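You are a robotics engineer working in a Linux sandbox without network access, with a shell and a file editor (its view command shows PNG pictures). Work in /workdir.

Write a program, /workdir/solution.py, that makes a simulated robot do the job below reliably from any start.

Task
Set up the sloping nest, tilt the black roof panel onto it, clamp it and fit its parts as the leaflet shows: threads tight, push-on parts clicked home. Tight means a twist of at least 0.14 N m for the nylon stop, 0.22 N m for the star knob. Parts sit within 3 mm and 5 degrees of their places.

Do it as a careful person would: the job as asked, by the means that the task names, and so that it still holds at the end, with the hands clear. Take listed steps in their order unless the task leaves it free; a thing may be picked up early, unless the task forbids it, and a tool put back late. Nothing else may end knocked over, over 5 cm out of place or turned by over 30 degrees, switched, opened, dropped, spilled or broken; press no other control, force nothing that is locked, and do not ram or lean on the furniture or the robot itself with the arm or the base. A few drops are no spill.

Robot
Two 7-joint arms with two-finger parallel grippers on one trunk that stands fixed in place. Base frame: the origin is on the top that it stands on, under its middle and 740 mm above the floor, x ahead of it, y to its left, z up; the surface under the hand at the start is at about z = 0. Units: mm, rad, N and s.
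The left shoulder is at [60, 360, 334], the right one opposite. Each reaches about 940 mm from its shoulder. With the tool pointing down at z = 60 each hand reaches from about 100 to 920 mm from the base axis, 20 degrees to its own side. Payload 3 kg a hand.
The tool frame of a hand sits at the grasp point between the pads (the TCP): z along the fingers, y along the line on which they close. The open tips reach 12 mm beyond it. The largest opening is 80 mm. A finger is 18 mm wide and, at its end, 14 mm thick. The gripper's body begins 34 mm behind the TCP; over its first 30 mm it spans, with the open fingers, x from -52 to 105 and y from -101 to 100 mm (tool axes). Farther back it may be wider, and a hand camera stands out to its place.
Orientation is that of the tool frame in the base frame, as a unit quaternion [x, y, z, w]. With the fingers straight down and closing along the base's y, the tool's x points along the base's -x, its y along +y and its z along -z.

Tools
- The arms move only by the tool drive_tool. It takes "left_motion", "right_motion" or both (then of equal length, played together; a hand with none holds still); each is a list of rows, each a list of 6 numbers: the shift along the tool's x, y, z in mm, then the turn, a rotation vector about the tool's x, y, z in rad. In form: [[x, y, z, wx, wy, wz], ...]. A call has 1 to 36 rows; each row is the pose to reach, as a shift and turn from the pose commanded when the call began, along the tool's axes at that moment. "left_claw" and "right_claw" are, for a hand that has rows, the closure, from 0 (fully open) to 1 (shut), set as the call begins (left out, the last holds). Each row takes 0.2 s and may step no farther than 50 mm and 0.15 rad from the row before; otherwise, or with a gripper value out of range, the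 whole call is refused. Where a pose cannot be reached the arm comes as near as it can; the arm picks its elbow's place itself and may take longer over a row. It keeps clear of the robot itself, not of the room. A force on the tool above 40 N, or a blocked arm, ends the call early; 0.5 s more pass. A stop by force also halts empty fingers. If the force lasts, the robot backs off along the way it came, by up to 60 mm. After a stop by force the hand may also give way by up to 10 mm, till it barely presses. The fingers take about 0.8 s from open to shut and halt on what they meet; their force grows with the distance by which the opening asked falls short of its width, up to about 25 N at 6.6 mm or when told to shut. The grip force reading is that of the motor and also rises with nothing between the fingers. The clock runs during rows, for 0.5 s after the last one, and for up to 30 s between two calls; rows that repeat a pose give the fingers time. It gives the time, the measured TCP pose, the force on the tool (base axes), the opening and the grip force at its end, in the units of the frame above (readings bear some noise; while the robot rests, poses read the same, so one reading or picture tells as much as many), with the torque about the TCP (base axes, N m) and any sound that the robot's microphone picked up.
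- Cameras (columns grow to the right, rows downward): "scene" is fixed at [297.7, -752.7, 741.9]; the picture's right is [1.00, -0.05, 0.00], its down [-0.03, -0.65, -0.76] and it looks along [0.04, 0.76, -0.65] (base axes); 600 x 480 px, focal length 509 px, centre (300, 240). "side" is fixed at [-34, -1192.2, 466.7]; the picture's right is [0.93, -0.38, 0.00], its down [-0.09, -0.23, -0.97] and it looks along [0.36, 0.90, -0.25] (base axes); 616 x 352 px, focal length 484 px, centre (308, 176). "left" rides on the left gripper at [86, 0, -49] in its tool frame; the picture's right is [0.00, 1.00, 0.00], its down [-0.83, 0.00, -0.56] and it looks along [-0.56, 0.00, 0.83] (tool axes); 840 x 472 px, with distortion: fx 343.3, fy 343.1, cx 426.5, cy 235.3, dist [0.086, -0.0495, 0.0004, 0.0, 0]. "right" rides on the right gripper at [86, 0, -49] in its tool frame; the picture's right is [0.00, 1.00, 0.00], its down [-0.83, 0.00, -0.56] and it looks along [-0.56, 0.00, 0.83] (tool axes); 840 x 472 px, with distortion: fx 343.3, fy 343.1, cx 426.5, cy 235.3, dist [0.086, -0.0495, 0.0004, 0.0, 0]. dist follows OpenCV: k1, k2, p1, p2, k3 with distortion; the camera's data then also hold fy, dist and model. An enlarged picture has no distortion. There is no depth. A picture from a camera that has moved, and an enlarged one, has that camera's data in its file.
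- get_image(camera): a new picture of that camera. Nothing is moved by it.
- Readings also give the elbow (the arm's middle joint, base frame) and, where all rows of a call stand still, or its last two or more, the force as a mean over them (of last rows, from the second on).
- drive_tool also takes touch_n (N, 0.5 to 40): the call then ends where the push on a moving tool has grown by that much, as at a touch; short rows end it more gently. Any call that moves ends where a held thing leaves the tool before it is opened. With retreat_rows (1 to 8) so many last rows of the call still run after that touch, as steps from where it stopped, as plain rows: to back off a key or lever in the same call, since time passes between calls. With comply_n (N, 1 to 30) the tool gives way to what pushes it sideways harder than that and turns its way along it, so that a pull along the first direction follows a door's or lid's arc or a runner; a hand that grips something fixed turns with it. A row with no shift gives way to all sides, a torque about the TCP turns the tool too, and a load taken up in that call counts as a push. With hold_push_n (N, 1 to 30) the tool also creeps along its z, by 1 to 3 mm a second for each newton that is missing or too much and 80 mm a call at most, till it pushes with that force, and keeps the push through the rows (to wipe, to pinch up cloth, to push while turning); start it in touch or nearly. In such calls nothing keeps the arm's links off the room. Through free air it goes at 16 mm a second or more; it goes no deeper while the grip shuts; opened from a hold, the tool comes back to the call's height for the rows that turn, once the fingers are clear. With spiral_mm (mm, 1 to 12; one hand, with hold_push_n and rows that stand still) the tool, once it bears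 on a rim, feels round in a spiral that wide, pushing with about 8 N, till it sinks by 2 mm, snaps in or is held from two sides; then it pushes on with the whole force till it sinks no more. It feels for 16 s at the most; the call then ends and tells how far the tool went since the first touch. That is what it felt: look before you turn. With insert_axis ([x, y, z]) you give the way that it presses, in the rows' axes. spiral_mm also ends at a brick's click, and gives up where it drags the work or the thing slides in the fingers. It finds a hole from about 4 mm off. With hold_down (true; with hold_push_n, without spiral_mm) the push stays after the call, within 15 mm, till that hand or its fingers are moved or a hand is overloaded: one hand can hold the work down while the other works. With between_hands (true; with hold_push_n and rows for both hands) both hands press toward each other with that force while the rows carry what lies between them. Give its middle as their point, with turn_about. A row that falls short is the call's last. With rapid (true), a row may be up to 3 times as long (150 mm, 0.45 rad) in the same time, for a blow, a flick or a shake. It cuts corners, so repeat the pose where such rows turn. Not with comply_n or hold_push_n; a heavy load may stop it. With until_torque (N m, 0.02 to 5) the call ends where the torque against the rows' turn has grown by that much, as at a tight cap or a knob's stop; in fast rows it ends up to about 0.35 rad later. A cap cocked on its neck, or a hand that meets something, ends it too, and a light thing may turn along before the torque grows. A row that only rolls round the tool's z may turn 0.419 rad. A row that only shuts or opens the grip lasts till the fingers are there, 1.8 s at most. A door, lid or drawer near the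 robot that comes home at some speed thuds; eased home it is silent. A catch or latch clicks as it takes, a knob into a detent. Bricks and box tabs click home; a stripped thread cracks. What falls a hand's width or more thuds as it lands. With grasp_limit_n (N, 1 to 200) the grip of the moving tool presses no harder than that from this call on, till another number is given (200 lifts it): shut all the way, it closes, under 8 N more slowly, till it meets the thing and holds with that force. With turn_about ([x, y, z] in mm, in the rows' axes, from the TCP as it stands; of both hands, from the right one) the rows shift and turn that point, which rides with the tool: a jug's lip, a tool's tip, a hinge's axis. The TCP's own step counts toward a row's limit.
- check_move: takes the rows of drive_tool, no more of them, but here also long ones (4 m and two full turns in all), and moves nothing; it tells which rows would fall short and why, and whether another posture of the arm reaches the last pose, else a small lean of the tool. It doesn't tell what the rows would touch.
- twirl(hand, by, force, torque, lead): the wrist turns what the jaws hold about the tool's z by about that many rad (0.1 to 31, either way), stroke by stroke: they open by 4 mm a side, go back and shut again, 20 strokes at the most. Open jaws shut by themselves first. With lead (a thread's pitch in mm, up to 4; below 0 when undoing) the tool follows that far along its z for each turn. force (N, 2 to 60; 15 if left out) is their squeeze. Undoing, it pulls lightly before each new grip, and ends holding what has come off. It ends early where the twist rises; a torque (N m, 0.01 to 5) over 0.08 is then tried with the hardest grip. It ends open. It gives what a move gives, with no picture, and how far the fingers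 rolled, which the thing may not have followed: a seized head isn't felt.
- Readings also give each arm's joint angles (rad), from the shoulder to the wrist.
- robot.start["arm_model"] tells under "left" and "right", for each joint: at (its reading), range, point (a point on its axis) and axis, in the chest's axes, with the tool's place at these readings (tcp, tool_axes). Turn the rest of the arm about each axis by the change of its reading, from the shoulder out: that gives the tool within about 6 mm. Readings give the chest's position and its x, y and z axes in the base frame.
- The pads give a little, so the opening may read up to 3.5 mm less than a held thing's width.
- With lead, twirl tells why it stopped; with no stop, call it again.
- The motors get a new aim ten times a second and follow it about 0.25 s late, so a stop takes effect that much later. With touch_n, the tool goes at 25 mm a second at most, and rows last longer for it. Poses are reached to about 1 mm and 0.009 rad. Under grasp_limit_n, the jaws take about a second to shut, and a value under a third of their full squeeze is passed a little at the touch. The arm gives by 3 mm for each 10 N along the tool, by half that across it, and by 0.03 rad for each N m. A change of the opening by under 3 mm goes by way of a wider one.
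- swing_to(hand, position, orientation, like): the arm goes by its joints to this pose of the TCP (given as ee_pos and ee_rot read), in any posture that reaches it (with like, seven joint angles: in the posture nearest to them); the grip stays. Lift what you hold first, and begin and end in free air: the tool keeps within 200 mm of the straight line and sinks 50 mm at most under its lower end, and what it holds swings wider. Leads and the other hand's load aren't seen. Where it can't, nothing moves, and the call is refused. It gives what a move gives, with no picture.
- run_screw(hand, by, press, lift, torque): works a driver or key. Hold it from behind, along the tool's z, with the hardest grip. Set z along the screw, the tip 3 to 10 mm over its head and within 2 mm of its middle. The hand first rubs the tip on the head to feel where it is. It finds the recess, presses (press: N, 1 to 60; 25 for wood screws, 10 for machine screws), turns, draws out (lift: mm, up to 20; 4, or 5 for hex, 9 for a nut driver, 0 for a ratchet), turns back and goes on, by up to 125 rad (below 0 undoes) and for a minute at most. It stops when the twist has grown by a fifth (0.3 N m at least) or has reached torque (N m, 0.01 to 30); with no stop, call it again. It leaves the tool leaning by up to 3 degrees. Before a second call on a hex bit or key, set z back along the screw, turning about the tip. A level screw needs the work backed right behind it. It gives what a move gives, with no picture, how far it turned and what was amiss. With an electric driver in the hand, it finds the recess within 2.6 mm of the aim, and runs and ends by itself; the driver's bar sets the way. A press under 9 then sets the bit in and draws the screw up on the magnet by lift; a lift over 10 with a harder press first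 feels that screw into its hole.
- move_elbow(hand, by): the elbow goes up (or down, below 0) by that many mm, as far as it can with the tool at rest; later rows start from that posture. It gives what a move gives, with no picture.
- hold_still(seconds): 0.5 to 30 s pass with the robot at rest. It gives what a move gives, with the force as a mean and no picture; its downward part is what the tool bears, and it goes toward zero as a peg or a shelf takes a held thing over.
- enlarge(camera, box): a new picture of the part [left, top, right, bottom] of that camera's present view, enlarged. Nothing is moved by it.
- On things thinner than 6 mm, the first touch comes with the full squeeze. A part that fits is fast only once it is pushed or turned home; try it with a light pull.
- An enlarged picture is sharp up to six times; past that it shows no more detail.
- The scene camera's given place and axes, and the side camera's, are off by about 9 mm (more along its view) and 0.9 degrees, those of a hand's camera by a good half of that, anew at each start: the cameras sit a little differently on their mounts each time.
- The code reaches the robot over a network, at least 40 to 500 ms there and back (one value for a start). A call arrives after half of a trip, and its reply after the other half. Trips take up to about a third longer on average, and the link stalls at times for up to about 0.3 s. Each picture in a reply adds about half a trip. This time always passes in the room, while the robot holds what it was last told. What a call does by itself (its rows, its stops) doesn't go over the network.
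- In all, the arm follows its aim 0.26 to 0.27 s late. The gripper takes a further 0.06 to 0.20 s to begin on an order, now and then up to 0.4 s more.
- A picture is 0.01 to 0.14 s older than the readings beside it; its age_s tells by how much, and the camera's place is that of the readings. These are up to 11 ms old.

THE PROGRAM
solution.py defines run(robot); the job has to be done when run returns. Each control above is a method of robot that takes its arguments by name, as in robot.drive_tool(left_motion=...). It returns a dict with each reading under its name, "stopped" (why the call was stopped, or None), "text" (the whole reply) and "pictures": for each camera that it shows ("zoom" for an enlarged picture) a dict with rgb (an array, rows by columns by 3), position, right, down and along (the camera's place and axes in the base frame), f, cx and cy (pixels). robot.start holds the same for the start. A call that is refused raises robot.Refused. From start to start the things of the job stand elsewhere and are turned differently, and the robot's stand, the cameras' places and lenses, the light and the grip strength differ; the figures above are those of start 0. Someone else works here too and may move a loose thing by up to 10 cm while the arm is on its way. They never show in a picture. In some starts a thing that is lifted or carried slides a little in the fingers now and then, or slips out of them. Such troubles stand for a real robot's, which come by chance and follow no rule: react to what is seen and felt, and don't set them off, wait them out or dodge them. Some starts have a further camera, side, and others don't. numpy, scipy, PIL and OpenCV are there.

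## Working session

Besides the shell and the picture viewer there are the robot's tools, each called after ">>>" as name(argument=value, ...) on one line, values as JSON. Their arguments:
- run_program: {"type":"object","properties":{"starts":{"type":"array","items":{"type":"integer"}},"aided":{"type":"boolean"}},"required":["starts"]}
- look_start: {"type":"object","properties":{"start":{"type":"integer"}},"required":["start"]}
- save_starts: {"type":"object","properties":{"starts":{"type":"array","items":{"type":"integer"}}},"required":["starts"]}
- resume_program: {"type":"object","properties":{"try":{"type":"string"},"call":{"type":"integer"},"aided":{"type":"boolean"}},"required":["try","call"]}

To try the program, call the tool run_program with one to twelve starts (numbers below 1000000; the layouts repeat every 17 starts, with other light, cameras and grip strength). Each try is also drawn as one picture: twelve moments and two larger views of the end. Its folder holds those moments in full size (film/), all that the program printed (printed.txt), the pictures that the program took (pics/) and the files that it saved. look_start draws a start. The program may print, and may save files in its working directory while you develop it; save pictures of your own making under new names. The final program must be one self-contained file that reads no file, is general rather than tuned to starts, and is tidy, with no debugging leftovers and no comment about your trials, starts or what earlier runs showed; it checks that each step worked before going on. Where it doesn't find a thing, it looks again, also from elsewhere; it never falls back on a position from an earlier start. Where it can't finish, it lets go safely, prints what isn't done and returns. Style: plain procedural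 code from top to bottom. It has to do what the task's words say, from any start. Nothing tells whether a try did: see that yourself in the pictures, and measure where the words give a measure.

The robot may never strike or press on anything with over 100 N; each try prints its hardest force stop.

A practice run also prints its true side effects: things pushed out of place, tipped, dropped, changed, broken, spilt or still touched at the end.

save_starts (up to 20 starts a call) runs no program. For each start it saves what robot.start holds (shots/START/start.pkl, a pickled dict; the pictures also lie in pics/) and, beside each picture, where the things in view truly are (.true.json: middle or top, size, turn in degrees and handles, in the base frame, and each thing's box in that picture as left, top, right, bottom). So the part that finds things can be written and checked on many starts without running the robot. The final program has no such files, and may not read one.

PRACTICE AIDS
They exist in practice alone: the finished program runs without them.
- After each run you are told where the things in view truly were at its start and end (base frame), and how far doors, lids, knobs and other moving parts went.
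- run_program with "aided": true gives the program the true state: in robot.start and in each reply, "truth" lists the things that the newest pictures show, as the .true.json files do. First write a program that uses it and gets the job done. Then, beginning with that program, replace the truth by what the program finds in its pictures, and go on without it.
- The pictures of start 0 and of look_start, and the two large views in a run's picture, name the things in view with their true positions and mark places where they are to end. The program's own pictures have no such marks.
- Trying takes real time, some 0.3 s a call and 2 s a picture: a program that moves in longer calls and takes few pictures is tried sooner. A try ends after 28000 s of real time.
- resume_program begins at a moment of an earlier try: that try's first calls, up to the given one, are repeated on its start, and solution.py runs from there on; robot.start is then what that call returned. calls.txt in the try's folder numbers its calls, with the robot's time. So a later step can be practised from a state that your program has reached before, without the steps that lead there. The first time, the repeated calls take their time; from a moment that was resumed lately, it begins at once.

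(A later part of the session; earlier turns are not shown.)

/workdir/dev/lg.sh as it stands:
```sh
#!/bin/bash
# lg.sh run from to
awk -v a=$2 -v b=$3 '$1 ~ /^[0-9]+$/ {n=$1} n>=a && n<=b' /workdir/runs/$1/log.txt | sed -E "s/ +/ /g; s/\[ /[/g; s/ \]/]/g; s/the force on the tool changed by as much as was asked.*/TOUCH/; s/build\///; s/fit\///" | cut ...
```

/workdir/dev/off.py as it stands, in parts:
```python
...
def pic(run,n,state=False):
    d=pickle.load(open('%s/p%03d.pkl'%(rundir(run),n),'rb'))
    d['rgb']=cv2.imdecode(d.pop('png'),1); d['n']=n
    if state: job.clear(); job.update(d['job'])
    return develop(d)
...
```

>>> run_program(starts=[205,211,201,208,213,204,206,216,207])

```text
start 205: the program ran to its end; ended at 1805 s after 701 calls; force stops 0; side effects: none; picture: runs/023_start205/film.png
truly, at the start (base frame, mm): black roof panel middle [345.0, 555.0, 46.0], turned 0.0 degrees; clamp bar middle [203.0, -20.0, 7.0], turned -121.0 degrees; rail slider middle [296.0, -157.0, 18.0], turned -80.0 degrees; clamp bar middle [138.0, -40.0, 7.0], turned -99.0 degrees; rail slider middle [351.0, -264.0, 18.0], turned -94.0 degrees; rest pad middle [211.0, 398.0, 11.0], turned -74.0 degrees; rest pad middle [220.0, 305.0, 11.0], turned -91.0 degrees; rest pad middle [220.0, 224.0, 11.0], turned -84.0 degrees; rest pad middle [154.0, 152.0, 11.0], turned -89.0 degrees; nylon stop middle [217.0, 86.0, 26.0], turned -113.0 degrees; nylon stop middle [118.0, 103.0, 26.0], turned -104.0 degrees; star knob middle [269.0, -56.0, 15.0], turned -74.0 degrees; rail buffer middle [318.0, -24.0, 17.0], turned -95.0 degrees; drain spout middle [456.0, -17.0, 17.0], turned -93.0 degrees; star knob middle [231.0, -134.0, 15.0], turned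 -80.0 degrees; rail buffer middle [320.0, -119.0, 17.0], turned -65.0 degrees
truly, at the end (base frame, mm): black roof panel middle [360.0, 201.0, 145.0], turned -90.0 degrees; clamp bar middle [358.0, 376.0, 148.0], turned 90.0 degrees; rail slider middle [315.0, 311.0, 135.0], turned -90.0 degrees; clamp bar middle [358.0, 26.0, 148.0], turned -89.0 degrees; rail slider middle [315.0, 91.0, 135.0], turned 90.0 degrees; rest pad middle [319.0, 310.0, 97.0], turned 128.0 degrees; rest pad middle [319.0, 90.0, 97.0], turned -83.0 degrees; rest pad middle [423.0, 310.0, 157.0], turned -86.0 degrees; rest pad middle [423.0, 90.0, 157.0], turned -115.0 degrees; nylon stop middle [262.0, 130.0, 81.0], turned -68.0 degrees; nylon stop middle [262.0, 270.0, 81.0], turned -115.0 degrees; star knob middle [348.0, 376.0, 167.0], turned -109.0 degrees; rail buffer middle [290.0, 91.0, 119.0], turned 79.0 degrees; drain spout middle [292.0, 135.0, 120.0], turned 28.0 degrees; star knob middle [348.0, 24.0, 167.0], turned -108.0 degrees; rail buffer middle [290.0, 311.0, 119.0], turned 172.0 degrees
pick failed rest pad
The module is built.

start 211: the program ran to its end; ended at 2462 s after 866 calls; force stops 0; side effects: none; picture: runs/023_start211/film.png
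truly, at the start (base frame, mm): black roof panel middle [345.0, 555.0, 46.0], turned 0.0 degrees; clamp bar middle [223.0, -51.0, 7.0], turned -94.0 degrees; rail slider middle [332.0, -187.0, 18.0], turned -96.0 degrees; clamp bar middle [110.0, -98.0, 7.0], turned -94.0 degrees; rail slider middle [450.0, -292.0, 18.0], turned -70.0 degrees; rest pad middle [202.0, 413.0, 11.0], turned -83.0 degrees; rest pad middle [174.0, 298.0, 11.0], turned -122.0 degrees; rest pad middle [238.0, 339.0, 11.0], turned -113.0 degrees; rest pad middle [238.0, 182.0, 11.0], turned -57.0 degrees; nylon stop middle [158.0, 96.0, 26.0], turned -61.0 degrees; nylon stop middle [183.0, 29.0, 26.0], turned -57.0 degrees; star knob middle [275.0, -36.0, 15.0], turned -90.0 degrees; rail buffer middle [360.0, -73.0, 17.0], turned -81.0 degrees; drain spout middle [308.0, -87.0, 17.0], turned -57.0 degrees; star knob middle [189.0, -147.0, 15.0], turned -119.0 degrees; rail buffer middle [435.0, -68.0, 17.0], turned -85.0 degrees
truly, at the end (base frame, mm): black roof panel middle [360.0, 201.0, 145.0], turned -90.0 degrees; clamp bar middle [358.0, 24.0, 148.0], turned -89.0 degrees; rail slider middle [315.0, 92.0, 135.0], turned 90.0 degrees; clamp bar middle [358.0, 375.0, 148.0], turned 90.0 degrees; rail slider middle [316.0, 312.0, 135.0], turned 90.0 degrees; rest pad middle [319.0, 310.0, 97.0], turned -60.0 degrees; rest pad middle [319.0, 90.0, 97.0], turned 7.0 degrees; rest pad middle [423.0, 90.0, 157.0], turned 39.0 degrees; rest pad middle [423.0, 310.0, 157.0], turned -58.0 degrees; nylon stop middle [262.0, 270.0, 81.0], turned -26.0 degrees; nylon stop middle [262.0, 130.0, 81.0], turned 151.0 degrees; star knob middle [348.0, 24.0, 167.0], turned -56.0 degrees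; rail buffer middle [290.0, 92.0, 119.0], turned -33.0 degrees; drain spout middle [292.0, 268.0, 120.0], turned -79.0 degrees; star knob middle [348.0, 376.0, 167.0], turned -174.0 degrees; rail buffer middle [290.0, 312.0, 119.0], turned -70.0 degrees
pick failed rest pad
pick failed rest pad
pick failed rest pad
pick failed rest pad
not fastened nylon stop True False
second look nylon stop
lost nylon stop
pick failed nylon stop
The module is built.

start 201: the program ran to its end; ended at 2046 s after 759 calls; force stops 0; side effects: none; picture: runs/023_start201/film.png
truly, at the start (base frame, mm): black roof panel middle [345.0, 555.0, 46.0], turned 0.0 degrees; clamp bar middle [193.0, -63.0, 7.0], turned -71.0 degrees; rail slider middle [295.0, -167.0, 18.0], turned -63.0 degrees; clamp bar middle [76.0, -54.0, 7.0], turned -83.0 degrees; rail slider middle [348.0, -274.0, 18.0], turned -108.0 degrees; rest pad middle [140.0, 253.0, 11.0], turned -107.0 degrees; rest pad middle [220.0, 411.0, 11.0], turned -113.0 degrees; rest pad middle [211.0, 306.0, 11.0], turned -121.0 degrees; rest pad middle [222.0, 237.0, 11.0], turned -82.0 degrees; nylon stop middle [144.0, 179.0, 26.0], turned -80.0 degrees; nylon stop middle [189.0, 121.0, 26.0], turned -92.0 degrees; star knob middle [177.0, 29.0, 15.0], turned -88.0 degrees; rail buffer middle [318.0, -22.0, 17.0], turned -122.0 degrees; drain spout middle [263.0, -32.0, 17.0], turned -116.0 degrees; star knob middle [251.0, -91.0, 15.0], turned -124.0 degrees; rail buffer middle [343.0, -87.0, 17.0], turned -108.0 degrees
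truly, at the end (base frame, mm): black roof panel middle [360.0, 201.0, 145.0], turned -90.0 degrees; clamp bar middle [358.0, 375.0, 148.0], turned 90.0 degrees; rail slider middle [315.0, 310.0, 135.0], turned -90.0 degrees; clamp bar middle [358.0, 24.0, 148.0], turned -90.0 degrees; rail slider middle [316.0, 90.0, 135.0], turned 90.0 degrees; rest pad middle [423.0, 90.0, 157.0], turned -69.0 degrees; rest pad middle [319.0, 90.0, 97.0], turned -135.0 degrees; rest pad middle [319.0, 310.0, 97.0], turned -88.0 degrees; rest pad middle [423.0, 310.0, 157.0], turned -77.0 degrees; nylon stop middle [262.0, 270.0, 81.0], turned -15.0 degrees; nylon stop middle [262.0, 130.0, 81.0], turned -68.0 degrees; star knob middle [348.0, 376.0, 167.0], turned 122.0 degrees; rail buffer middle [290.0, 91.0, 119.0], turned 57.0 degrees; drain spout middle [292.0, 135.0, 120.0], turned -19.0 degrees; star knob middle [348.0, 24.0, 167.0], turned -170.0 degrees; rail buffer middle [290.0, 311.0, 119.0], turned -125.0 degrees
not fastened nylon stop True True
pick failed clamp bar
pick failed star knob
not fastened drain spout False False
lost drain spout
The module is built.

start 208: the program ran to its end; ended at 1554 s after 595 calls; force stops 0; side effects: none; picture: runs/023_start208/film.png
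truly, at the start (base frame, mm): black roof panel middle [345.0, 455.0, 46.0], turned 0.0 degrees; clamp bar middle [172.0, -146.0, 7.0], turned -120.0 degrees; rail slider middle [370.0, -251.0, 18.0], turned -92.0 degrees; clamp bar middle [213.0, -265.0, 7.0], turned -71.0 degrees; rail slider middle [375.0, -310.0, 18.0], turned -75.0 degrees; rest pad middle [97.0, 185.0, 11.0], turned -75.0 degrees; rest pad middle [164.0, 184.0, 11.0], turned -63.0 degrees; rest pad middle [239.0, 164.0, 11.0], turned -71.0 degrees; rest pad middle [248.0, 77.0, 11.0], turned -122.0 degrees; nylon stop middle [176.0, -8.0, 26.0], turned -98.0 degrees; nylon stop middle [154.0, -70.0, 26.0], turned -52.0 degrees; star knob middle [225.0, -65.0, 15.0], turned -64.0 degrees; rail buffer middle [307.0, -122.0, 17.0], turned -66.0 degrees; drain spout middle [436.0, -205.0, 17.0], turned -126.0 degrees; star knob middle [275.0, -193.0, 15.0], turned -122.0 degrees; rail buffer middle [434.0, -147.0, 17.0], turned -75.0 degrees
truly, at the end (base frame, mm): black roof panel middle [360.0, 101.0, 145.0], turned -90.0 degrees; clamp bar middle [358.0, 275.0, 148.0], turned 89.0 degrees; rail slider middle [316.0, 210.0, 135.0], turned 90.0 degrees; clamp bar middle [358.0, -76.0, 148.0], turned -90.0 degrees; rail slider middle [315.0, -10.0, 135.0], turned 90.0 degrees; rest pad middle [423.0, -10.0, 157.0], turned -84.0 degrees; rest pad middle [423.0, 210.0, 157.0], turned 14.0 degrees; rest pad middle [319.0, 210.0, 97.0], turned -84.0 degrees; rest pad middle [319.0, -10.0, 97.0], turned 158.0 degrees; nylon stop middle [262.0, 170.0, 81.0], turned -91.0 degrees; nylon stop middle [262.0, 30.0, 81.0], turned -165.0 degrees; star knob middle [348.0, -76.0, 167.0], turned -108.0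 degrees; rail buffer middle [290.0, -9.0, 119.0], turned -77.0 degrees; drain spout middle [292.0, 167.0, 120.0], turned 28.0 degrees; star knob middle [348.0, 276.0, 167.0], turned -171.0 degrees; rail buffer middle [290.0, 211.0, 119.0], turned -67.0 degrees
The module is built.

start 213: the program ran to its end; ended at 421 s after 185 calls; force stops 0; side effects: none; picture: runs/023_start213/film.png
truly, at the start (base frame, mm): black roof panel middle [345.0, 455.0, 46.0], turned 0.0 degrees; clamp bar middle [139.0, -114.0, 7.0], turned -90.0 degrees; rail slider middle [414.0, -329.0, 18.0], turned -75.0 degrees; clamp bar middle [189.0, -177.0, 7.0], turned -104.0 degrees; rail slider middle [444.0, -392.0, 18.0], turned -79.0 degrees; rest pad middle [246.0, 161.0, 11.0], turned -80.0 degrees; rest pad middle [204.0, 221.0, 11.0], turned -102.0 degrees; rest pad middle [162.0, 117.0, 11.0], turned -110.0 degrees; rest pad middle [209.0, 23.0, 11.0], turned -55.0 degrees; nylon stop middle [248.0, 114.0, 26.0], turned -85.0 degrees; nylon stop middle [131.0, 56.0, 26.0], turned -98.0 degrees; star knob middle [238.0, -108.0, 15.0], turned -98.0 degrees; rail buffer middle [360.0, -156.0, 17.0], turned -120.0 degrees; drain spout middle [407.0, -119.0, 17.0], turned -82.0 degrees; star knob middle [262.0, -164.0, 15.0], turned -86.0 degrees; rail buffer middle [361.0, -258.0, 17.0], turned -73.0 degrees
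truly, at the end (base frame, mm): black roof panel middle [345.0, 455.0, 46.0], turned 0.0 degrees; clamp bar middle [139.0, -114.0, 7.0], turned -90.0 degrees; rail slider middle [414.0, -329.0, 18.0], turned -75.0 degrees; clamp bar middle [189.0, -177.0, 7.0], turned -104.0 degrees; rail slider middle [444.0, -392.0, 18.0], turned -79.0 degrees; rest pad middle [262.0, 159.0, 14.0], turned -96.0 degrees; rest pad middle [423.0, 210.0, 157.0], turned -25.0 degrees; rest pad middle [423.0, -10.0, 157.0], turned -48.0 degrees; rest pad middle [319.0, 210.0, 97.0], turned -67.0 degrees; nylon stop middle [248.0, 114.0, 26.0], turned -85.0 degrees; nylon stop middle [131.0, 56.0, 26.0], turned -98.0 degrees; star knob middle [238.0, -108.0, 15.0], turned -98.0 degrees; rail buffer middle [360.0, -156.0, 17.0], turned -120.0 degrees; drain spout middle [407.0, -119.0, 17.0], turned -82.0 degrees; star knob middle [262.0, -164.0, 15.0], turned -86.0 degrees; rail buffer middle [361.0, -258.0, 17.0], turned -73.0 degrees
pick failed rest pad
pick failed rest pad
pick failed rest pad
Not finished: a rest pad lies where no hand can take it. Not fitted: rest pad, nylon stop, nylon stop, clamp bar, clamp bar, star knob, star knob, rail buffer, rail buffer, rail slider, rail slider, drain spout, drain spout, motor, control box.

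start 204: the program ran to its end; ended at 1720 s after 625 calls; force stops 1, the hardest at 40 N; side effects: none; picture: runs/023_start204/film.png
truly, at the start (base frame, mm): black roof panel middle [395.0, 405.0, 46.0], turned 0.0 degrees; clamp bar middle [194.0, -102.0, 7.0], turned -106.0 degrees; rail slider middle [413.0, -352.0, 18.0], turned -126.0 degrees; clamp bar middle [252.0, -316.0, 7.0], turned -80.0 degrees; rail slider middle [306.0, -306.0, 18.0], turned -101.0 degrees; rest pad middle [161.0, 163.0, 11.0], turned -95.0 degrees; rest pad middle [295.0, 133.0, 11.0], turned -78.0 degrees; rest pad middle [216.0, 150.0, 11.0], turned -64.0 degrees; rest pad middle [211.0, 50.0, 11.0], turned -63.0 degrees; nylon stop middle [205.0, -38.0, 26.0], turned -115.0 degrees; nylon stop middle [272.0, -118.0, 26.0], turned -94.0 degrees; star knob middle [319.0, -200.0, 15.0], turned -109.0 degrees; rail buffer middle [508.0, -207.0, 17.0], turned -67.0 degrees; drain spout middle [444.0, -216.0, 17.0], turned -80.0 degrees; star knob middle [206.0, -175.0, 15.0], turned -117.0 degrees; rail buffer middle [312.0, -256.0, 17.0], turned -61.0 degrees
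truly, at the end (base frame, mm): black roof panel middle [410.0, 51.0, 145.0], turned -90.0 degrees; clamp bar middle [408.0, 226.0, 148.0], turned 90.0 degrees; rail slider middle [365.0, 161.0, 135.0], turned -90.0 degrees; clamp bar middle [408.0, -125.0, 148.0], turned -90.0 degrees; rail slider middle [366.0, -59.0, 135.0], turned 90.0 degrees; rest pad middle [369.0, -60.0, 97.0], turned -158.0 degrees; rest pad middle [473.0, 160.0, 157.0], turned -90.0 degrees; rest pad middle [369.0, 160.0, 97.0], turned -19.0 degrees; nylon stop middle [312.0, 120.0, 81.0], turned -103.0 degrees; nylon stop middle [312.0, -20.0, 81.0], turned -131.0 degrees; star knob middle [398.0, -126.0, 167.0], turned -108.0 degrees; rail buffer middle [340.0, 161.0, 119.0], turned -58.0 degrees; drain spout middle [342.0, -15.0, 120.0], turned 56.0 degrees; star knob middle [398.0, 226.0, 167.0], turned -171.0 degrees; rail buffer middle [340.0, -59.0, 119.0], turned -173.0 degrees; drain spout middle [342.0, 117.0, 120.0], turned 116.0 degrees
second look rail slider
The module is built.

start 206: the program ran to its end; ended at 1661 s after 595 calls; force stops 0; side effects: none; picture: runs/023_start206/film.png
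truly, at the start (base frame, mm): black roof panel middle [395.0, 405.0, 46.0], turned 0.0 degrees; clamp bar middle [187.0, -177.0, 7.0], turned -100.0 degrees; rail slider middle [376.0, -323.0, 18.0], turned -103.0 degrees; clamp bar middle [191.0, -254.0, 7.0], turned -82.0 degrees; rail slider middle [298.0, -379.0, 18.0], turned -101.0 degrees; rest pad middle [295.0, 88.0, 11.0], turned -78.0 degrees; rest pad middle [267.0, 242.0, 11.0], turned -66.0 degrees; rest pad middle [210.0, 144.0, 11.0], turned -81.0 degrees; rest pad middle [259.0, 37.0, 11.0], turned -71.0 degrees; nylon stop middle [254.0, -36.0, 26.0], turned -57.0 degrees; nylon stop middle [197.0, -43.0, 26.0], turned -80.0 degrees; star knob middle [220.0, -98.0, 15.0], turned -68.0 degrees; rail buffer middle [302.0, -144.0, 17.0], turned -92.0 degrees; drain spout middle [477.0, -174.0, 17.0], turned -64.0 degrees; star knob middle [301.0, -248.0, 15.0], turned -69.0 degrees; rail buffer middle [389.0, -278.0, 17.0], turned -125.0 degrees
truly, at the end (base frame, mm): black roof panel middle [410.0, 51.0, 145.0], turned -90.0 degrees; clamp bar middle [408.0, 225.0, 148.0], turned 90.0 degrees; rail slider middle [366.0, 161.0, 135.0], turned 90.0 degrees; clamp bar middle [408.0, -126.0, 148.0], turned -89.0 degrees; rail slider middle [366.0, -58.0, 135.0], turned 90.0 degrees; rest pad middle [473.0, -60.0, 157.0], turned -78.0 degrees; rest pad middle [369.0, 160.0, 97.0], turned -17.0 degrees; rest pad middle [473.0, 160.0, 157.0], turned -1.0 degrees; rest pad middle [369.0, -60.0, 97.0], turned 55.0 degrees; nylon stop middle [312.0, 120.0, 81.0], turned -23.0 degrees; nylon stop middle [312.0, -20.0, 81.0], turned -72.0 degrees; star knob middle [398.0, 226.0, 167.0], turned -108.0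 degrees; rail buffer middle [340.0, -59.0, 119.0], turned -5.0 degrees; drain spout middle [342.0, 117.0, 120.0], turned -36.0 degrees; star knob middle [398.0, -126.0, 167.0], turned -111.0 degrees; rail buffer middle [340.0, 161.0, 119.0], turned 109.0 degrees
pick failed rail buffer
The module is built.

start 216: the program ran to its end; ended at 1897 s after 756 calls; force stops 0; side effects: none; picture: runs/023_start216/film.png
truly, at the start (base frame, mm): black roof panel middle [395.0, 455.0, 46.0], turned 0.0 degrees; clamp bar middle [177.0, -83.0, 7.0], turned -54.0 degrees; rail slider middle [434.0, -264.0, 18.0], turned -71.0 degrees; clamp bar middle [212.0, -210.0, 7.0], turned -91.0 degrees; rail slider middle [412.0, -384.0, 18.0], turned -62.0 degrees; rest pad middle [216.0, 299.0, 11.0], turned -122.0 degrees; rest pad middle [295.0, 214.0, 11.0], turned -108.0 degrees; rest pad middle [295.0, 7.0, 11.0], turned -95.0 degrees; rest pad middle [249.0, 136.0, 11.0], turned -79.0 degrees; nylon stop middle [301.0, 101.0, 26.0], turned -121.0 degrees; nylon stop middle [256.0, -105.0, 26.0], turned -129.0 degrees; star knob middle [339.0, -179.0, 15.0], turned -119.0 degrees; rail buffer middle [299.0, -64.0, 17.0], turned -94.0 degrees; drain spout middle [438.0, -130.0, 17.0], turned -88.0 degrees; star knob middle [265.0, -218.0, 15.0], turned -93.0 degrees; rail buffer middle [306.0, -106.0, 17.0], turned -94.0 degrees
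truly, at the end (base frame, mm): black roof panel middle [410.0, 101.0, 145.0], turned -90.0 degrees; clamp bar middle [408.0, 276.0, 148.0], turned 90.0 degrees; rail slider middle [365.0, 210.0, 135.0], turned 90.0 degrees; clamp bar middle [408.0, -76.0, 148.0], turned -89.0 degrees; rail slider middle [365.0, -9.0, 135.0], turned 90.0 degrees; rest pad middle [369.0, 210.0, 97.0], turned -113.0 degrees; rest pad middle [369.0, -10.0, 97.0], turned -24.0 degrees; nylon stop middle [312.0, 170.0, 81.0], turned -83.0 degrees; nylon stop middle [312.0, 30.0, 81.0], turned 14.0 degrees; star knob middle [398.0, 276.0, 167.0], turned -109.0 degrees; rail buffer middle [340.0, -9.0, 119.0], turned 169.0 degrees; drain spout middle [342.0, 35.0, 120.0], turned 51.0 degrees; star knob middle [398.0, -76.0, 167.0], turned -109.0 degrees; rail buffer middle [340.0, 211.0, 119.0], turned -22.0 degrees; drain spout middle [342.0, 167.0, 120.0], turned 59.0 degrees; vent motor middle [445.0, 101.0, 179.0], turned -90.0 degrees
pick failed rest pad
not fastened nylon stop True False
second look nylon stop
lost nylon stop
pick failed clamp bar
pick failed rail buffer
lost motor
The module is built.

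start 207: the program ran to its end; ended at 1751 s after 652 calls; force stops 0; side effects: none; picture: runs/023_start207/film.png
truly, at the start (base frame, mm): black roof panel middle [395.0, 505.0, 46.0], turned 0.0 degrees; clamp bar middle [295.0, -50.0, 7.0], turned -106.0 degrees; rail slider middle [412.0, -251.0, 18.0], turned -99.0 degrees; clamp bar middle [236.0, -78.0, 7.0], turned -84.0 degrees; rail slider middle [237.0, -172.0, 18.0], turned -77.0 degrees; rest pad middle [174.0, 294.0, 11.0], turned -124.0 degrees; rest pad middle [269.0, 257.0, 11.0], turned -123.0 degrees; rest pad middle [301.0, 198.0, 11.0], turned -60.0 degrees; rest pad middle [298.0, 137.0, 11.0], turned -89.0 degrees; nylon stop middle [184.0, 170.0, 26.0], turned -114.0 degrees; nylon stop middle [196.0, 35.0, 26.0], turned -124.0 degrees; star knob middle [309.0, -121.0, 15.0], turned -101.0 degrees; rail buffer middle [383.0, -90.0, 17.0], turned -63.0 degrees; drain spout middle [528.0, -85.0, 17.0], turned -126.0 degrees; star knob middle [298.0, -183.0, 15.0], turned -106.0 degrees; rail buffer middle [403.0, -180.0, 17.0], turned -57.0 degrees
truly, at the end (base frame, mm): black roof panel middle [410.0, 151.0, 145.0], turned -90.0 degrees; clamp bar middle [408.0, -26.0, 148.0], turned -90.0 degrees; rail slider middle [365.0, 262.0, 135.0], turned -90.0 degrees; clamp bar middle [408.0, 325.0, 148.0], turned 90.0 degrees; rail slider middle [365.0, 41.0, 135.0], turned -90.0 degrees; rest pad middle [369.0, 40.0, 97.0], turned -31.0 degrees; rest pad middle [473.0, 260.0, 157.0], turned -119.0 degrees; rest pad middle [369.0, 260.0, 97.0], turned -67.0 degrees; rest pad middle [473.0, 40.0, 157.0], turned -138.0 degrees; nylon stop middle [312.0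, 220.0, 81.0], turned -104.0 degrees; nylon stop middle [312.0, 80.0, 81.0], turned -61.0 degrees; star knob middle [398.0, 326.0, 167.0], turned -121.0 degrees; rail buffer middle [340.0, 42.0, 119.0], turned 126.0 degrees; drain spout middle [342.0, 86.0, 120.0], turned 48.0 degrees; star knob middle [398.0, -26.0, 167.0], turned -107.0 degrees; rail buffer middle [340.0, 262.0, 119.0], turned -60.0 degrees
pick failed rest pad
not fastened control box True True
The module is built.
```

```bash
cd /workdir; for d in runs/023*; do echo $d snaps $(grep -E "^[0-9].*heard" $d/log.txt | grep -o snap | wc -l) pops $(grep -E "^[0-9].*heard: .*pop" $d/log.txt | wc -l) $(grep -c "HEARD in" $d/log.txt) $(grep seen $d/log.txt | tail -1 | cut -d'{' -f2); done; python dev/ev.py '023*' | grep -v NOTRAVEL | cut -c1-330
```

```text
runs/023_start201 snaps 10 pops 0 0 'snap': 10, 'pop': 0}
runs/023_start204 snaps 10 pops 0 0 'snap': 10, 'pop': 0}
runs/023_start205 snaps 10 pops 0 0 'snap': 10, 'pop': 0}
runs/023_start206 snaps 10 pops 0 0 'snap': 10, 'pop': 0}
runs/023_start207 snaps 10 pops 0 0 'snap': 10, 'pop': 0}
runs/023_start208 snaps 10 pops 0 0 'snap': 10, 'pop': 0}
runs/023_start211 snaps 10 pops 0 0 'snap': 10, 'pop': 0}
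runs/023_start213 snaps 3 pops 0 0 'snap': 3, 'pop': 0}
runs/023_start216 snaps 10 pops 0 0 'snap': 10, 'pop': 0}
== 023_start201
143 a pad [220,412,0,0,0,12] r c10.0: relay
191 d stop [144,180,0,0,0,12] r c3.6: slid [0.4,0.7,-27.8,0.0,-0.0,0.0]; relay
366 d bar [76,-55,0,0,0,-173] l c5.8: 381 build/fit/pick/drive the held thing left the tool; t
448 d knob [252,-90,0,0,0,26] l c3.3: gone
619 d spout [264,-32,0,0,0,4] r c4.8: 634 ravel/swing/swing_once LEFT; 634 thud
646 a spout [345,-228,10,8,90,160] l c4.3: relay
== 023_start204
281 a bar [252,-317,0,0,0,-171] l c1.9: relay
== 023_start205
136 a pad [211,398,0,0,0,0] l c10.4: relay
184 a pad [220,305,0,0,0,10] r c4.9: relay
597 a spout [457,-16,0,0,0,-1] r c5.5: relay
== 023_start206
397 d buffer [302,-144,0,0,0,11] l c5.4: 406 build/fit/pick/drive the force on the tool changed b
519 d spout [377,-178,0,0,0,21] r c6.4: 527 fit/pick/reach/drive the force on the tool changed b
== 023_start207
113 d pad [301,198,0,0,0,2] r c4.7: gone
303 a bar [294,-51,0,0,0,164] r c4.2: relay
594 d box [514,-160,0,0,0,168] r c3.8: slid [0.1,-4.1,-8.2,43.7,-0.1,-0.0]; relay
== 023_start208
278 a bar [213,-265,0,0,0,-161] r c4.8: relay
== 023_start211
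98 a pad [238,340,0,0,0,10] r c5.2: relay
143 a pad [174,298,0,0,0,12] r c9.0: 149 CANNOT ["right hand would fall short: row 5 (row 5: the arm would meet the robot's body; short by 11.0 mm and 0.0 rad; no clear posture reaches the last pos
150 a pad [201,415,0,0,0,11] l c11.7: 161 build/fit/pick/drive the arm was blocked (forearm on
176 a pad [174,298,0,0,0,12] r c11.3: 180 CANNOT ["right hand would fall short: row 5 (row 5: the arm would meet the robot's body; short by 8.0 mm and 0.0 rad; no clear posture reaches the last pose
181 a pad [201,414,0,0,0,10] r c11.1: relay
226 a pad [174,298,0,0,0,12] r c9.1: 230 CANNOT ["right hand would fall short: row 5 (row 5: the arm would meet the robot's body; short by 7.0 mm and 0.0 rad; no clear posture reaches the last pose
231 a pad [174,298,0,0,0,12] r c9.3: relay
345 d stop [182,30,0,0,0,-4] r c3.0: slid [2.4,-0.6,0.0,-2.7,-9.8,0.2]
425 a stop [250,3,12,-172,90,-2] l c4.8: relay
== 023_start213
158 a pad [246,161,0,0,0,-1] r c5.2: 167 build/fit/pick/drive the held thing left the tool; t
== 023_start216
140 d pad [296,7,0,0,0,7] r c4.7: 149 build/fit/pick/drive the held thing left the tool; t
200 d stop [256,-106,0,0,0,18] r c3.9: slid [1.2,0.2,-3.6,-5.8,9.7,-0.5]
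272 a stop [206,76,12,168,90,-156] r c7.8: relay
288 a stop [262,-13,12,-90,90,60] r c2.8: relay
366 d bar [178,-84,0,0,0,-144] r c5.7: 378 build/fit/pick/drive the held thing left the tool; t
407 a bar [212,-211,0,0,0,178] l c3.9: relay
542 d buffer [299,-64,0,0,0,2] l c8.4: 549 build/fit/pick/drive the force on the tool changed b
685 a motor [545,-127,0,0,0,22] r c6.9: relay
698 d motor [351,-223,0,0,0,60] l c3.9: 698 ravel/swing/swing_once LEFT; 698 thud; (rest)
725 d box [507,-344,0,0,0,1] r c3.8: slid [-1.0,-3.6,-1.4,-0.0,0.0,0.0]
```

```bash
cd /workdir; dev/lg.sh 023_start213 156 190 230; cat dev/t21.py
```

```text
156 297.6 fasten/withdraw/drive r [300.9 209.4 151.4] F [-1. 0.1 -0.7] M [0.03 -0.02 0.] w 38.3 0.0 
157 PIC 31 fit
 seen rest pad 0 > 0.93 {'snap': 3, 'pop': 0}
 = plan_direct None 5.1s
 = plan_any {{rest pad <[245.5 160.8 0.1] [-0. -0. -0.9]>} right cost 5.2 grasp <[-4.7 1.3 19.] [180. -38.7 -15.]> q[1.4 0.5 0.02 2.1 -0.97 0.88 -0.66]} 9.7s
158 314.6 make_room/travel/swing/swing_once l [257.2 921.5 179.4] F [0.5 0.7 0.2] M [-0.04 0.02 0.02] w 80.0 0.0 
159 315.9 pick/set_fingers/stay r {'right_claw': 0.57} [300.8 209.7 151.4] F [0.7 -0.7 -0.4] M [0.03 0.02 -0.01] w 34.1 0.1 
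160 319.9 pick/travel/swing/swing_once r [222.9 165.9 82.4] F [0.1 -0.1 0.3] M [0.01 -0.01 -0.] w 34.1 0.1 
162 PIC 32 pick
 confirm rest pad 0.99 0.83
 = confirm <[245.4 161.3 0.1] [-0. -0. -0.9]> 0.1s
163 323.3 pick/drive r {'touch_n': 6} [231.4 165.3 48.4] F [-0.1 0. 0.] M [0.01 0.01 -0.03] w 34.1 0.0 
164 325.6 pick/drive r {'touch_n': 6} [241.6 162.6 18.7] F [0.3 -0.9 0.9] M [0.03 0. 0.01] w 34.1 0.0 
165 326.6 pick/reach/drive r {'touch_n': 6} [240.5 162.7 19.1] F [-1.1 0.1 0.3] M [-0.04 -0.01 0.05] w 34.1 0.2 
166 328.1 pick/set_fingers/stay r {'right_claw': 1.0} [240.6 162.8 20.2] F [1.2 -0. -0.5] M [-0.01 0.01 0.02] w 27.1 38.2 
167 330.7 pick/drive r [220.7 165.8 81.1] F [0.3 -0.2 0.8] M [0.01 0.03 -0.01] w 0.0 26.6 ['stopped in row 7 (right hand): the held thing left the tool; the commanded pose is now the measured one']
168 332.7 make_room/travel/swing/swing_once l [233.1 949.5 333.1] F [-0. -0.2 -0.] M [0.02 -0.04 0.01] w 80.0 0.1 
169 335.0 look/travel/swing/swing_once r [259.4 171.4 173.6] F [0.3 -0.6 -0.3] M [0. -0. -0.01] w 0.0 27.6 
170 337.2 look/travel/swing/swing_once r [234.9 208. 300.9] F [-0.1 0.4 -1.1] M [0.02 -0.01 0.01] w 0.0 27.5 
171 339.1 look_down/look/set_fingers/stay r {'right_claw': 0.0} [235. 208.1 301.1] F [0.2 -0.3 -0.1] M [-0.01 -0.02 -0.03] w 79.9 0.1 
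172 PIC 33 survey/look_down/look
173 341.7 look/travel/swing/swing_once r [279.1 189.7 150.4] F [-0.5 -0.1 0.7] M [0. -0.01 -0.01] w 79.9 0.1 
174 342.8 look_down/look/set_fingers/stay r {'right_claw': 0.0} [279. 189.8 150.6] F [-0.4 -0.6 0.1] M [0.02 -0.01 -0.01] w 79.9 0.1 
175 PIC 34 survey/look_down/look
 = discover None 0.8s
 = plan_direct None 4.5s
 = plan_any None 4.1s
 = plan_askew None 4.1s
 = plan_any {{rest pad <[272.2 157.8 14.] [175.3 90. -11.3]>} right cost 10.7 grasp <[-3.2 0. 25.9] [180. 42.6 180.]> q[1.44 0.57 0.03 2.03 -0.99 1.04 -0.59]} 23.7s
176 375.4 make_room/travel/swing/swing_once l [257.2 920.7 179.4] F [-0.4 0.5 0.1] M [0. -0.02 0.01] w 80.0 0.0 
177 376.8 pick/set_fingers/stay r {'right_claw': 0.57} [278.8 189.8 150.4] F [-0.3 -0. -0.4] M [-0.01 -0.01 -0.] w 33.5 0.1 
178 379.3 pick/travel/swing/swing_once r [225.6 166.8 300.1] F [-0.5 0.1 0.4] M [0. -0.02 -0.] w 33.5 0.0 
179 381.0 pick/travel/swing/swing_once r [226.1 167. 77.6] F [0.4 -1.2 -0.4] M [0.01 -0.03 -0.01] w 33.5 0.1 
181 PIC 35 pick
 confirm rest pad 0.54 0.84
 = confirm <[250.5 160.2 14.] [4.3 -90. 169.7]> 0.2s
 = plan_direct None 4.1s
 = plan_any None 2.1s
 = plan_askew None 4.0s
 = plan_any None 6.8s
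 = plan_askew None 3.8s
 = plan_any None 6.4s
 = plan_askew None 3.8s
182 413.7 stand_clear/travel/swing/swing_once l [236.8 948.6 318.7] F [-0.4 0.6 0.6] M [0.03 0.01 0.01] w 80.0 0.1 
183 416.7 stand_clear/travel/swing/swing_once r [613.4 -97.3 410.4] F [-0.1 -0.9 0.6] M [0.02 0.01 -0.] w 33.5 0.0 
184 418.7 stand_clear/travel/swing/swing_once r [566. -630.6 595.3] F [-0.2 0.8 0.3] M [0.04 0.01 -0.02] w 33.5 0.1 
185 421.0 stand_clear/travel/swing/swing_once r [235.2 -947. 317.9] F [0.9 -0.4 0.3] M [0.03 -0.04 -0.02] w 33.5 0.0 
"""RUN:PIC:kind  plan the recovery of a loose part from a saved state"""
exec(open('/workdir/dev/t6.py').read().split("#MAIN")[0])
for a in sys.argv[1:]:
    run,n,kind=a.split(':'); pic(run,int(n),True)
    job['failed']=[]
    place=[job['nest']@(PANEL_PLACE if (k,p) in [] else np.eye(4))@p for k,p in NEST_STEPS+CLAMP_STEPS if k==kind]
    place=place[-1] if place else [job['nest']@PANEL_PLACE@p for k,p in PANEL_STEPS if k==kind][-1]
    txt=a; t0=time.time()
    for k in range(6):
        parts=[p for p in job['loose'] if p['kind']==kind]
        txt+=show(parts[0]['pose'])
        plan=plan_pick(parts,place)
        if not plan: txt+='NOPICK'; break
        part,hand,grasp,q=(plan[k] for k in ('part','hand','grasp','posture'))
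        txt+=go(hand,q,part['pose']@grasp,plan['width']); forget(part)
        txt+=' '+hand[0].upper()+'%.0f'%(lean(grasp,DOWN)*np.sign(grasp[2,0]))+'w%.0f(%.0f)'%(plan['width'],plan['cost'])+'E'*int(askew(grasp))
        if plan['direct']: txt+=' ok'; break
        rest=plan_rest(hand,kind,grasp,place)
        if not rest: txt+='NOREST'; break
        txt+=go(hand,rest[2],rest[1],30,load_of(kind,grasp))
        txt+='>%.0f/%.0f'%(lean(rest[0]['pose'],np.eye(4)),lean(rest[1]@inv(grasp),np.eye(4))); job['loose'].append(rest[0])
    print(txt,job['nest'][:2,3],'%.0fs'%(time.time()-t0))
```

```bash
cd /workdir; dev/lg.sh 023_start211 353 385 250; echo; dev/lg.sh 023_start216 207 235 250
```

```text
353 962.2 pick/reach/drive r {'touch_n': 6} [181.6 30. 26.4] F [0. 0.1 -0.] M [-0.01 0.01 -0.03] w 33.9 0.0 ['hardest press of base, trunk or arm so far: 33 N']
354 963.5 pick/set_fingers/stay r {'right_claw': 1.0} [181.6 29.9 26.3] F [0.3 -0.2 0.1] M [0. 0.01 -0.] w 23.3 23.2 ['hardest press of base, trunk or arm so far: 33 N']
355 965.8 pick/drive r [181.9 28.9 94.] F [0.3 0.4 0.2] M [0. 0.01 0.] w 23.3 23.0 ['hardest press of base, trunk or arm so far: 33 N']
356 967.8 make_room/travel/swing/swing_once l [256.9 920.8 180.] F [-0.3 0.5 -0.7] M [0. -0.01 0.] w 79.9 0.1 ['hardest press of base, trunk or arm so far: 33 N']
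357 970.5 carry/travel/swing/swing_once r [250.9 130.5 125.] F [-0.3 -0.9 0.] M [0.03 0.01 0.] w 23.2 23.0 ['hardest press of base, trunk or arm so far: 33 N']
359 PIC 45 fasten/in_hand
 in hand <[2.4 -0.6 0.] [-2.7 -9.8 0.2]>
360 974.9 fasten/insert/reach/drive r {'touch_n': 6} [254.1 133.5 95.3] F [-0.3 -0.4 -0.4] M [-0.01 0.02 -0.01] w 23.2 22.8 ['hardest press of base, trunk or arm so far: 33 N']
361 975.9 fasten/insert/reach/drive r {'touch_n': 6} [255.7 131.9 95.6] F [-0.1 -0. 0.8] M [-0.02 0. 0.01] w 23.2 23.2 ['hardest press of base, trunk or arm so far: 33 N']
362 977.0 fasten/insert/reach/drive r {'touch_n': 6} [254.7 132.8 93.2] F [0.1 -0.5 0.3] M [0.01 -0.03 -0.] w 23.2 23.3 ['hardest press of base, trunk or arm so far: 33 N']
363 978.1 fasten/insert/reach/drive r {'touch_n': 6} [254.1 131.8 94.4] F [0.6 -0.4 0.5] M [-0.05 0.03 -0.02] w 23.2 23.0 ['hardest press of base, trunk or arm so far: 33 N']
364 980.3 fasten/insert/drive r {'touch_n': 4} [260.2 132.2 86.2] F [-0.4 -1.1 -1.] M [0.01 0.17 0.03] w 23.2 23.0 ['hardest press of base, trunk or arm so far: 33 N', 'stopped in row 7 (right hand): TOUCH
 h touch <[-0.2 -0.6 4.9] [0.1 -0.3 -0.1]>
365 983.2 fasten/insert/stay r {'hold_push_n': 10} [260. 132.9 84.9] F [-1.3 2.5 -6.6] M [-0.08 0.01 0.02] w 23.2 22.9 ['hardest press of base, trunk or arm so far: 33 N']
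 h push <[0.4 0.2 3.9] [-0.1 -0.1 -0.1]>
366 984.9 fasten/set_fingers/stay r {'right_claw': 0.57} [260. 132.7 84.8] F [0.3 -0.1 0.] M [0.01 0.02 0.02] w 34.2 0.2 ['hardest press of base, trunk or arm so far: 33 N']
 = plan_strokes None 0.0s
367 986.1 fasten/tighten/reach/drive r [259.2 130.3 84.9] F [0.2 -0.4 -0.3] M [0.03 -0. 0.01] w 34.2 0.1 ['hardest press of base, trunk or arm so far: 33 N']
368 987.1 fasten/tighten/reach/drive r [259. 130.2 86.] F [0.1 0.5 0.7] M [0.02 -0.01 0.] w 34.2 0.0 ['hardest press of base, trunk or arm so far: 33 N']
369 988.2 fasten/tighten/reach/drive r [257.4 130.3 88.5] F [0.1 -0.3 -0.4] M [-0.01 -0. 0.01] w 34.2 0.0 ['hardest press of base, trunk or arm so far: 33 N']
370 989.2 fasten/tighten/reach/drive r [259. 131.6 87.4] F [0.4 -0.5 0.3] M [-0.04 0.01 -0.02] w 34.2 0.0 ['hardest press of base, trunk or arm so far: 33 N']
371 1012.8 fasten/tighten r {'by': 12.57, 'force': 20, 'torque': 0.2, 'lead': 1.25} [261.1 129.4 85.1] F [-0.5 0.1 0.1] M [-0.01 -0.01 -0.01] w 0.0 13.6 ['hardest press of base, trunk or arm so far: 33 N', 'fingers rolled: 4.712', 'strokes: 2', 'stop
 h twirl <[-1.8 0.7 3.5] [-0.3 0.1 -90.1]>
372 1013.8 fasten/tighten/reach/drive r [259.6 129.7 84.1] F [-0.2 0.2 0.9] M [-0.03 -0.03 0.03] w 0.0 13.2 ['hardest press of base, trunk or arm so far: 33 N']
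373 1014.9 fasten/tighten/reach/drive r [259.1 130.5 86.3] F [-0. -0.1 0.4] M [-0.01 0. -0.02] w 0.0 12.8 ['hardest press of base, trunk or arm so far: 33 N']
374 1017.2 fasten/tighten r {'by': 12.57, 'force': 20, 'torque': 0.2, 'lead': 1.25} [259. 130.6 86.4] F [-0.1 -0.3 -0.8] M [0.05 -0.03 0.01] w 0.0 13.4 ['hardest press of base, trunk or arm so far: 33 N', 'fingers rolled: 0.0', 'strokes: 0', 'stopped
 h twirl <[0.2 -0.2 5.7] [0. -0.2 -0.1]>
375 1019.3 fasten/withdraw/drive r [244.9 131.6 111.9] F [-1.5 0.8 -0.3] M [-0.01 -0.01 0.04] w 0.0 13.4 ['hardest press of base, trunk or arm so far: 33 N']
376 1020.7 fasten/withdraw/drive r [241.2 130.2 138.7] F [-0. -0.3 -0.1] M [-0.02 0.05 0.01] w 0.0 14.1 ['hardest press of base, trunk or arm so far: 33 N']
377 PIC 46 fit
 seen nylon stop 0 > 0.19 {'snap': 4, 'pop': 0}
378 1023.9 make_room/travel/swing/swing_once r [647. -388.7 376.8] F [0.7 1.2 -0.] M [0. 0.05 -0.01] w 0.0 13.7 ['hardest press of base, trunk or arm so far: 33 N']
379 1027.1 make_room/travel/swing/swing_once r [236.9 -947.9 318.5] F [0.7 0.5 0.1] M [0.06 0.07 0.01] w 0.0 13.1 ['hardest press of base, trunk or arm so far: 33 N']
380 1030.2 look/travel/swing/swing_once l [471.2 548. 356.8] F [0.2 0.2 0.9] M [0.04 -0. 0.02] w 79.9 0.0 ['hardest press of base, trunk or arm so far: 33 N']
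381 1033.2 look/travel/swing/swing_once l [331.2 252.1 356.8] F [-0.5 1.5 -1.2] M [-0.03 0.05 -0.04] w 79.9 0.1 ['hardest press of base, trunk or arm so far: 33 N']
382 1034.3 look_down/look/set_fingers/stay l {'left_claw': 0.0} [331.3 252. 356.9] F [-0.3 0.2 0.2] M [-0.02 -0.02 0.02] w 79.9 0.0 ['hardest press of base, trunk or arm so far: 33 N']
383 PIC 47 nest_views/look_down/look
384 1036.9 look/travel/swing/swing_once l [331.8 148.6 356.4] F [0.2 -0.3 -0.9] M [-0.03 0.02 0.02] w 79.9 0.1 ['hardest press of base, trunk or arm so far: 33 N']
385 1038.0 look_down/look/set_fingers/stay l {'left_claw': 0.0} [331.7 148.8 356.4] F [0.2 0.7 -0.] M [-0.01 -0.01 -0.01] w 79.9 0.0 ['hardest press of base, trunk or arm so far: 33 N']

207 362.0 pick/reach/drive r {'touch_n': 6} [257. -105.4 29.2] F [0.4 0.2 0.2] M [0.01 0. 0.01] w 33.7 0.1 
208 362.8 pick/reach/drive r {'touch_n': 6} [257. -105.7 27.8] F [0.5 -0.5 -0.3] M [0. 0.01 -0.03] w 33.7 0.0 
209 363.9 pick/set_fingers/stay r {'right_claw': 1.0} [257. -105.7 27.9] F [0.2 0.2 -0.7] M [-0.04 0.04 -0.03] w 23.6 26.5 
210 365.9 pick/drive r [262.4 -99.6 97.9] F [0.3 0.4 0.1] M [-0. 0.02 0.03] w 23.6 26.8 
211 367.4 make_room/travel/swing/swing_once l [247.2 941.8 267.2] F [-0. -0.9 -1.3] M [0.02 0.02 0.01] w 80.1 0.1 
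212 369.7 carry/travel/swing/swing_once r [300.4 169.6 300.1] F [0.3 -1.3 -0.4] M [-0.01 0.02 -0.01] w 23.6 27.1 
213 371.0 carry/travel/swing/swing_once r [300.9 169.5 126.] F [0.1 -0.3 0.8] M [-0. 0.02 0.] w 23.6 27.1 
215 PIC 41 fasten/in_hand
 in hand <[1.2 0.2 -3.6] [-5.8 9.7 -0.5]>
216 375.0 fasten/insert/reach/drive r {'touch_n': 6} [298.3 163.7 97.5] F [0.5 -0.8 0.5] M [0. -0.01 -0.02] w 23.6 27.0 
217 375.9 fasten/insert/reach/drive r {'touch_n': 6} [299.1 163.6 96.2] F [-0.1 -0.1 0.4] M [-0.03 0.01 -0.03] w 23.6 26.9 
218 378.1 fasten/insert/drive r {'touch_n': 4} [304. 164. 87.9] F [-1. 0.5 -1.5] M [-0.01 -0.04 -0.01] w 23.6 27.4 ['stopped in row 8 (right hand): TOUCH
 h touch <[0.6 0.4 5.1] [-0. -0.4 -0.]>
219 380.8 fasten/insert/stay r {'hold_push_n': 10} [305.8 164.7 85.4] F [-0.9 -0.8 -10.6] M [0.05 -0.04 -0.] w 23.6 26.4 
 h push <[1.3 0.9 2.] [0.1 -0.4 -0.1]>
220 382.2 fasten/set_fingers/stay r {'right_claw': 0.57} [305.7 164.6 85.3] F [-0.2 -0.6 0.8] M [-0.02 0. 0.04] w 34.2 0.1 
 = plan_strokes None 0.0s
221 383.1 fasten/tighten/reach/drive r [311.1 167.4 81.7] F [0.4 -0. -0.1] M [-0. -0.01 -0.02] w 34.2 0.0 
222 384.0 fasten/tighten/reach/drive r [308.8 170.1 88.4] F [-0.7 -0.1 -0.8] M [-0.01 0.01 0.02] w 34.2 0.0 
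223 384.9 fasten/tighten/reach/drive r [309. 169.7 87.5] F [0.4 0.1 0.2] M [0.03 0. -0.01] w 34.2 0.2 
224 388.2 fasten/tighten r {'by': 12.57, 'force': 20, 'torque': 0.2, 'lead': 1.25} [309. 169.7 87.4] F [-0.8 0. 0.9] M [-0.05 0.03 0.01] w 0.0 2.3 ['fingers rolled: 0.0', 'strokes: 0', 'stopped: the jaws are shut, and hold nothing']
 h twirl <[0.2 0.4 7.] [0.4 -0.1 0.]>
225 390.3 fasten/withdraw/drive r [293.3 169.5 112.9] F [-0.6 -0.2 -0.1] M [-0. 0.01 -0.] w 0.0 3.0 
226 391.6 fasten/withdraw/drive r [294.8 169.4 139.7] F [-0.1 0.9 -0.5] M [-0.03 0.01 0.01] w 0.0 2.7 
227 PIC 42 fit
 seen nylon stop 0 > 0.03 {'snap': 4, 'pop': 0}
228 394.2 look/travel/swing/swing_once r [381.8 151.7 356.6] F [0.3 0.1 -0.2] M [0.02 -0.03 0.] w 0.0 3.1 
229 395.9 look_down/look/set_fingers/stay r {'right_claw': 0.0} [381.9 151.7 356.4] F [-0.1 -0.6 0.5] M [-0. -0.01 0.] w 79.5 0.0 
230 PIC 43 nest_views/look_down/look
231 398.1 look/travel/swing/swing_once r [381.7 48.3 357.] F [-0.3 0.4 -0.2] M [0.03 0.04 -0.01] w 79.5 0.1 
232 398.9 look_down/look/set_fingers/stay r {'right_claw': 0.0} [381.7 48.7 356.9] F [0.3 -0.1 0.1] M [-0.01 -0.03 -0.01] w 79.5 0.2 
233 PIC 44 nest_views/look_down/look
 seen nylon stop 0 > 0.15 {'snap': 4, 'pop': 0}
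234 400.7 look/travel/swing/swing_once r [369.6 95.4 301.2] F [-0.1 0.3 -0.5] M [-0.04 0.01 -0.01] w 79.5 0.0 
235 401.6 look_down/look/set_fingers/stay r {'right_claw': 0.0} [369.7 95.3 301.5] F [-0.7 -1. -0.2] M [0.03 0.02 0.] w 79.5 0.0 
```

```bash
cd /workdir; sed -n 20,60p dev/off.py; ls dev; cat > dev/t23.py <<'E'
"""RUN:PIC:kind  draw in-hand estimate"""
exec(open('/workdir/dev/off.py').read().split("if __name__")[0])
ims=[]
for a in sys.argv[1:]:
    run,n=a.split(':'); p=pic(run,int(n),True)
    ims.append(cv2.resize(p['rgb'][:,:,::-1],(840,472)))
cv2.imwrite('/workdir/v/a.png',np.hstack(ims))
E
python dev/t23.py 023_start211:45 023_start216:41
```

```text
    if up!=1: im=cv2.resize(im,None,fx=up,fy=up,interpolation=cv2.INTER_CUBIC)
    for it in items:
        form,pose=it[:2]
        i,px,_=visible_edges(p,form,pose)
        for u,v in (px+0.5)*up-0.5: im[int(round(v)),int(round(u))]=(255,0,255) if len(it)<4 else it[3]
        if len(it)>2 and len(px): cv2.putText(im,it[2],tuple(int(x*up) for x in px.max(0)),0,0.4,(0,255,255),1)
    cv2.putText(im,str(p.get('n',''))+' '+text,(5,15),0,0.5,(0,255,255),1)
    return im
def montage(ims,cols,scale,out='/workdir/v/a.png'):
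    ims=[cv2.resize(im,None,fx=scale,fy=scale,interpolation=cv2.INTER_AREA if scale<1 else cv2.INTER_CUBIC) if scale!=1 else im for im in ims]
    h=max(i.shape[0] for i in ims); w=max(i.shape[1] for i in ims)
    ims=[np.pad(i,((0,h-i.shape[0]),(0,w-i.shape[1]),(0,0))) for i in ims]
    while len(ims)%cols: ims.append(ims[0]*0)
    cv2.imwrite(out,np.vstack([np.hstack(ims[i:i+cols]) for i in range(0,len(ims),cols)]))
def parse(t):
    v=[float(x) for x in re.findall(r'-?\d+\.?\d*',re.search(r'<.*?>',t).group(0))]
    return frame(Rotation.from_euler('xyz',v[3:6],degrees=True).as_matrix(),v[:3])
def truth(start):
    out={}
    for f in glob.glob('/workdir/shots/%d/pics/*.true.json'%(start%17)):
        for t in json.load(open(f))['things']: out[(t['name'],tuple(t['centre']))]=t
    return list(out.values())
if __name__=='__main__':
    run,cols,scale=sys.argv[1],int(sys.argv[2]),float(sys.argv[3])
    montage([draw(p,text=p['stack'][-50:]) for p in (pic(run,int(n)) for n in sys.argv[4:])],cols,scale)
dims.py
dims2.py
dims3.py
ed.py
ev.py
exp.py
he.py
job1.pkl
job11.pkl
job14.pkl
job2.pkl
job3.pkl
job5.pkl
job7.pkl
job8.pkl
kin.py
lg.sh
lib0.py
mont.py
off.py
panfit.py
sfm.pkl
sfm.py
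t1.py
t10.py
t11.py
t12.py
t13.py
t14.py
t15.py
t16.py
t17.py
t18.py
t19.py
t2.py
t20.py
t21.py
t22.py
t3.py
t4.py
t5.py
t6.py
t6k.py
t7.py
t8.py
t9.py
tri.py
vis.py
```

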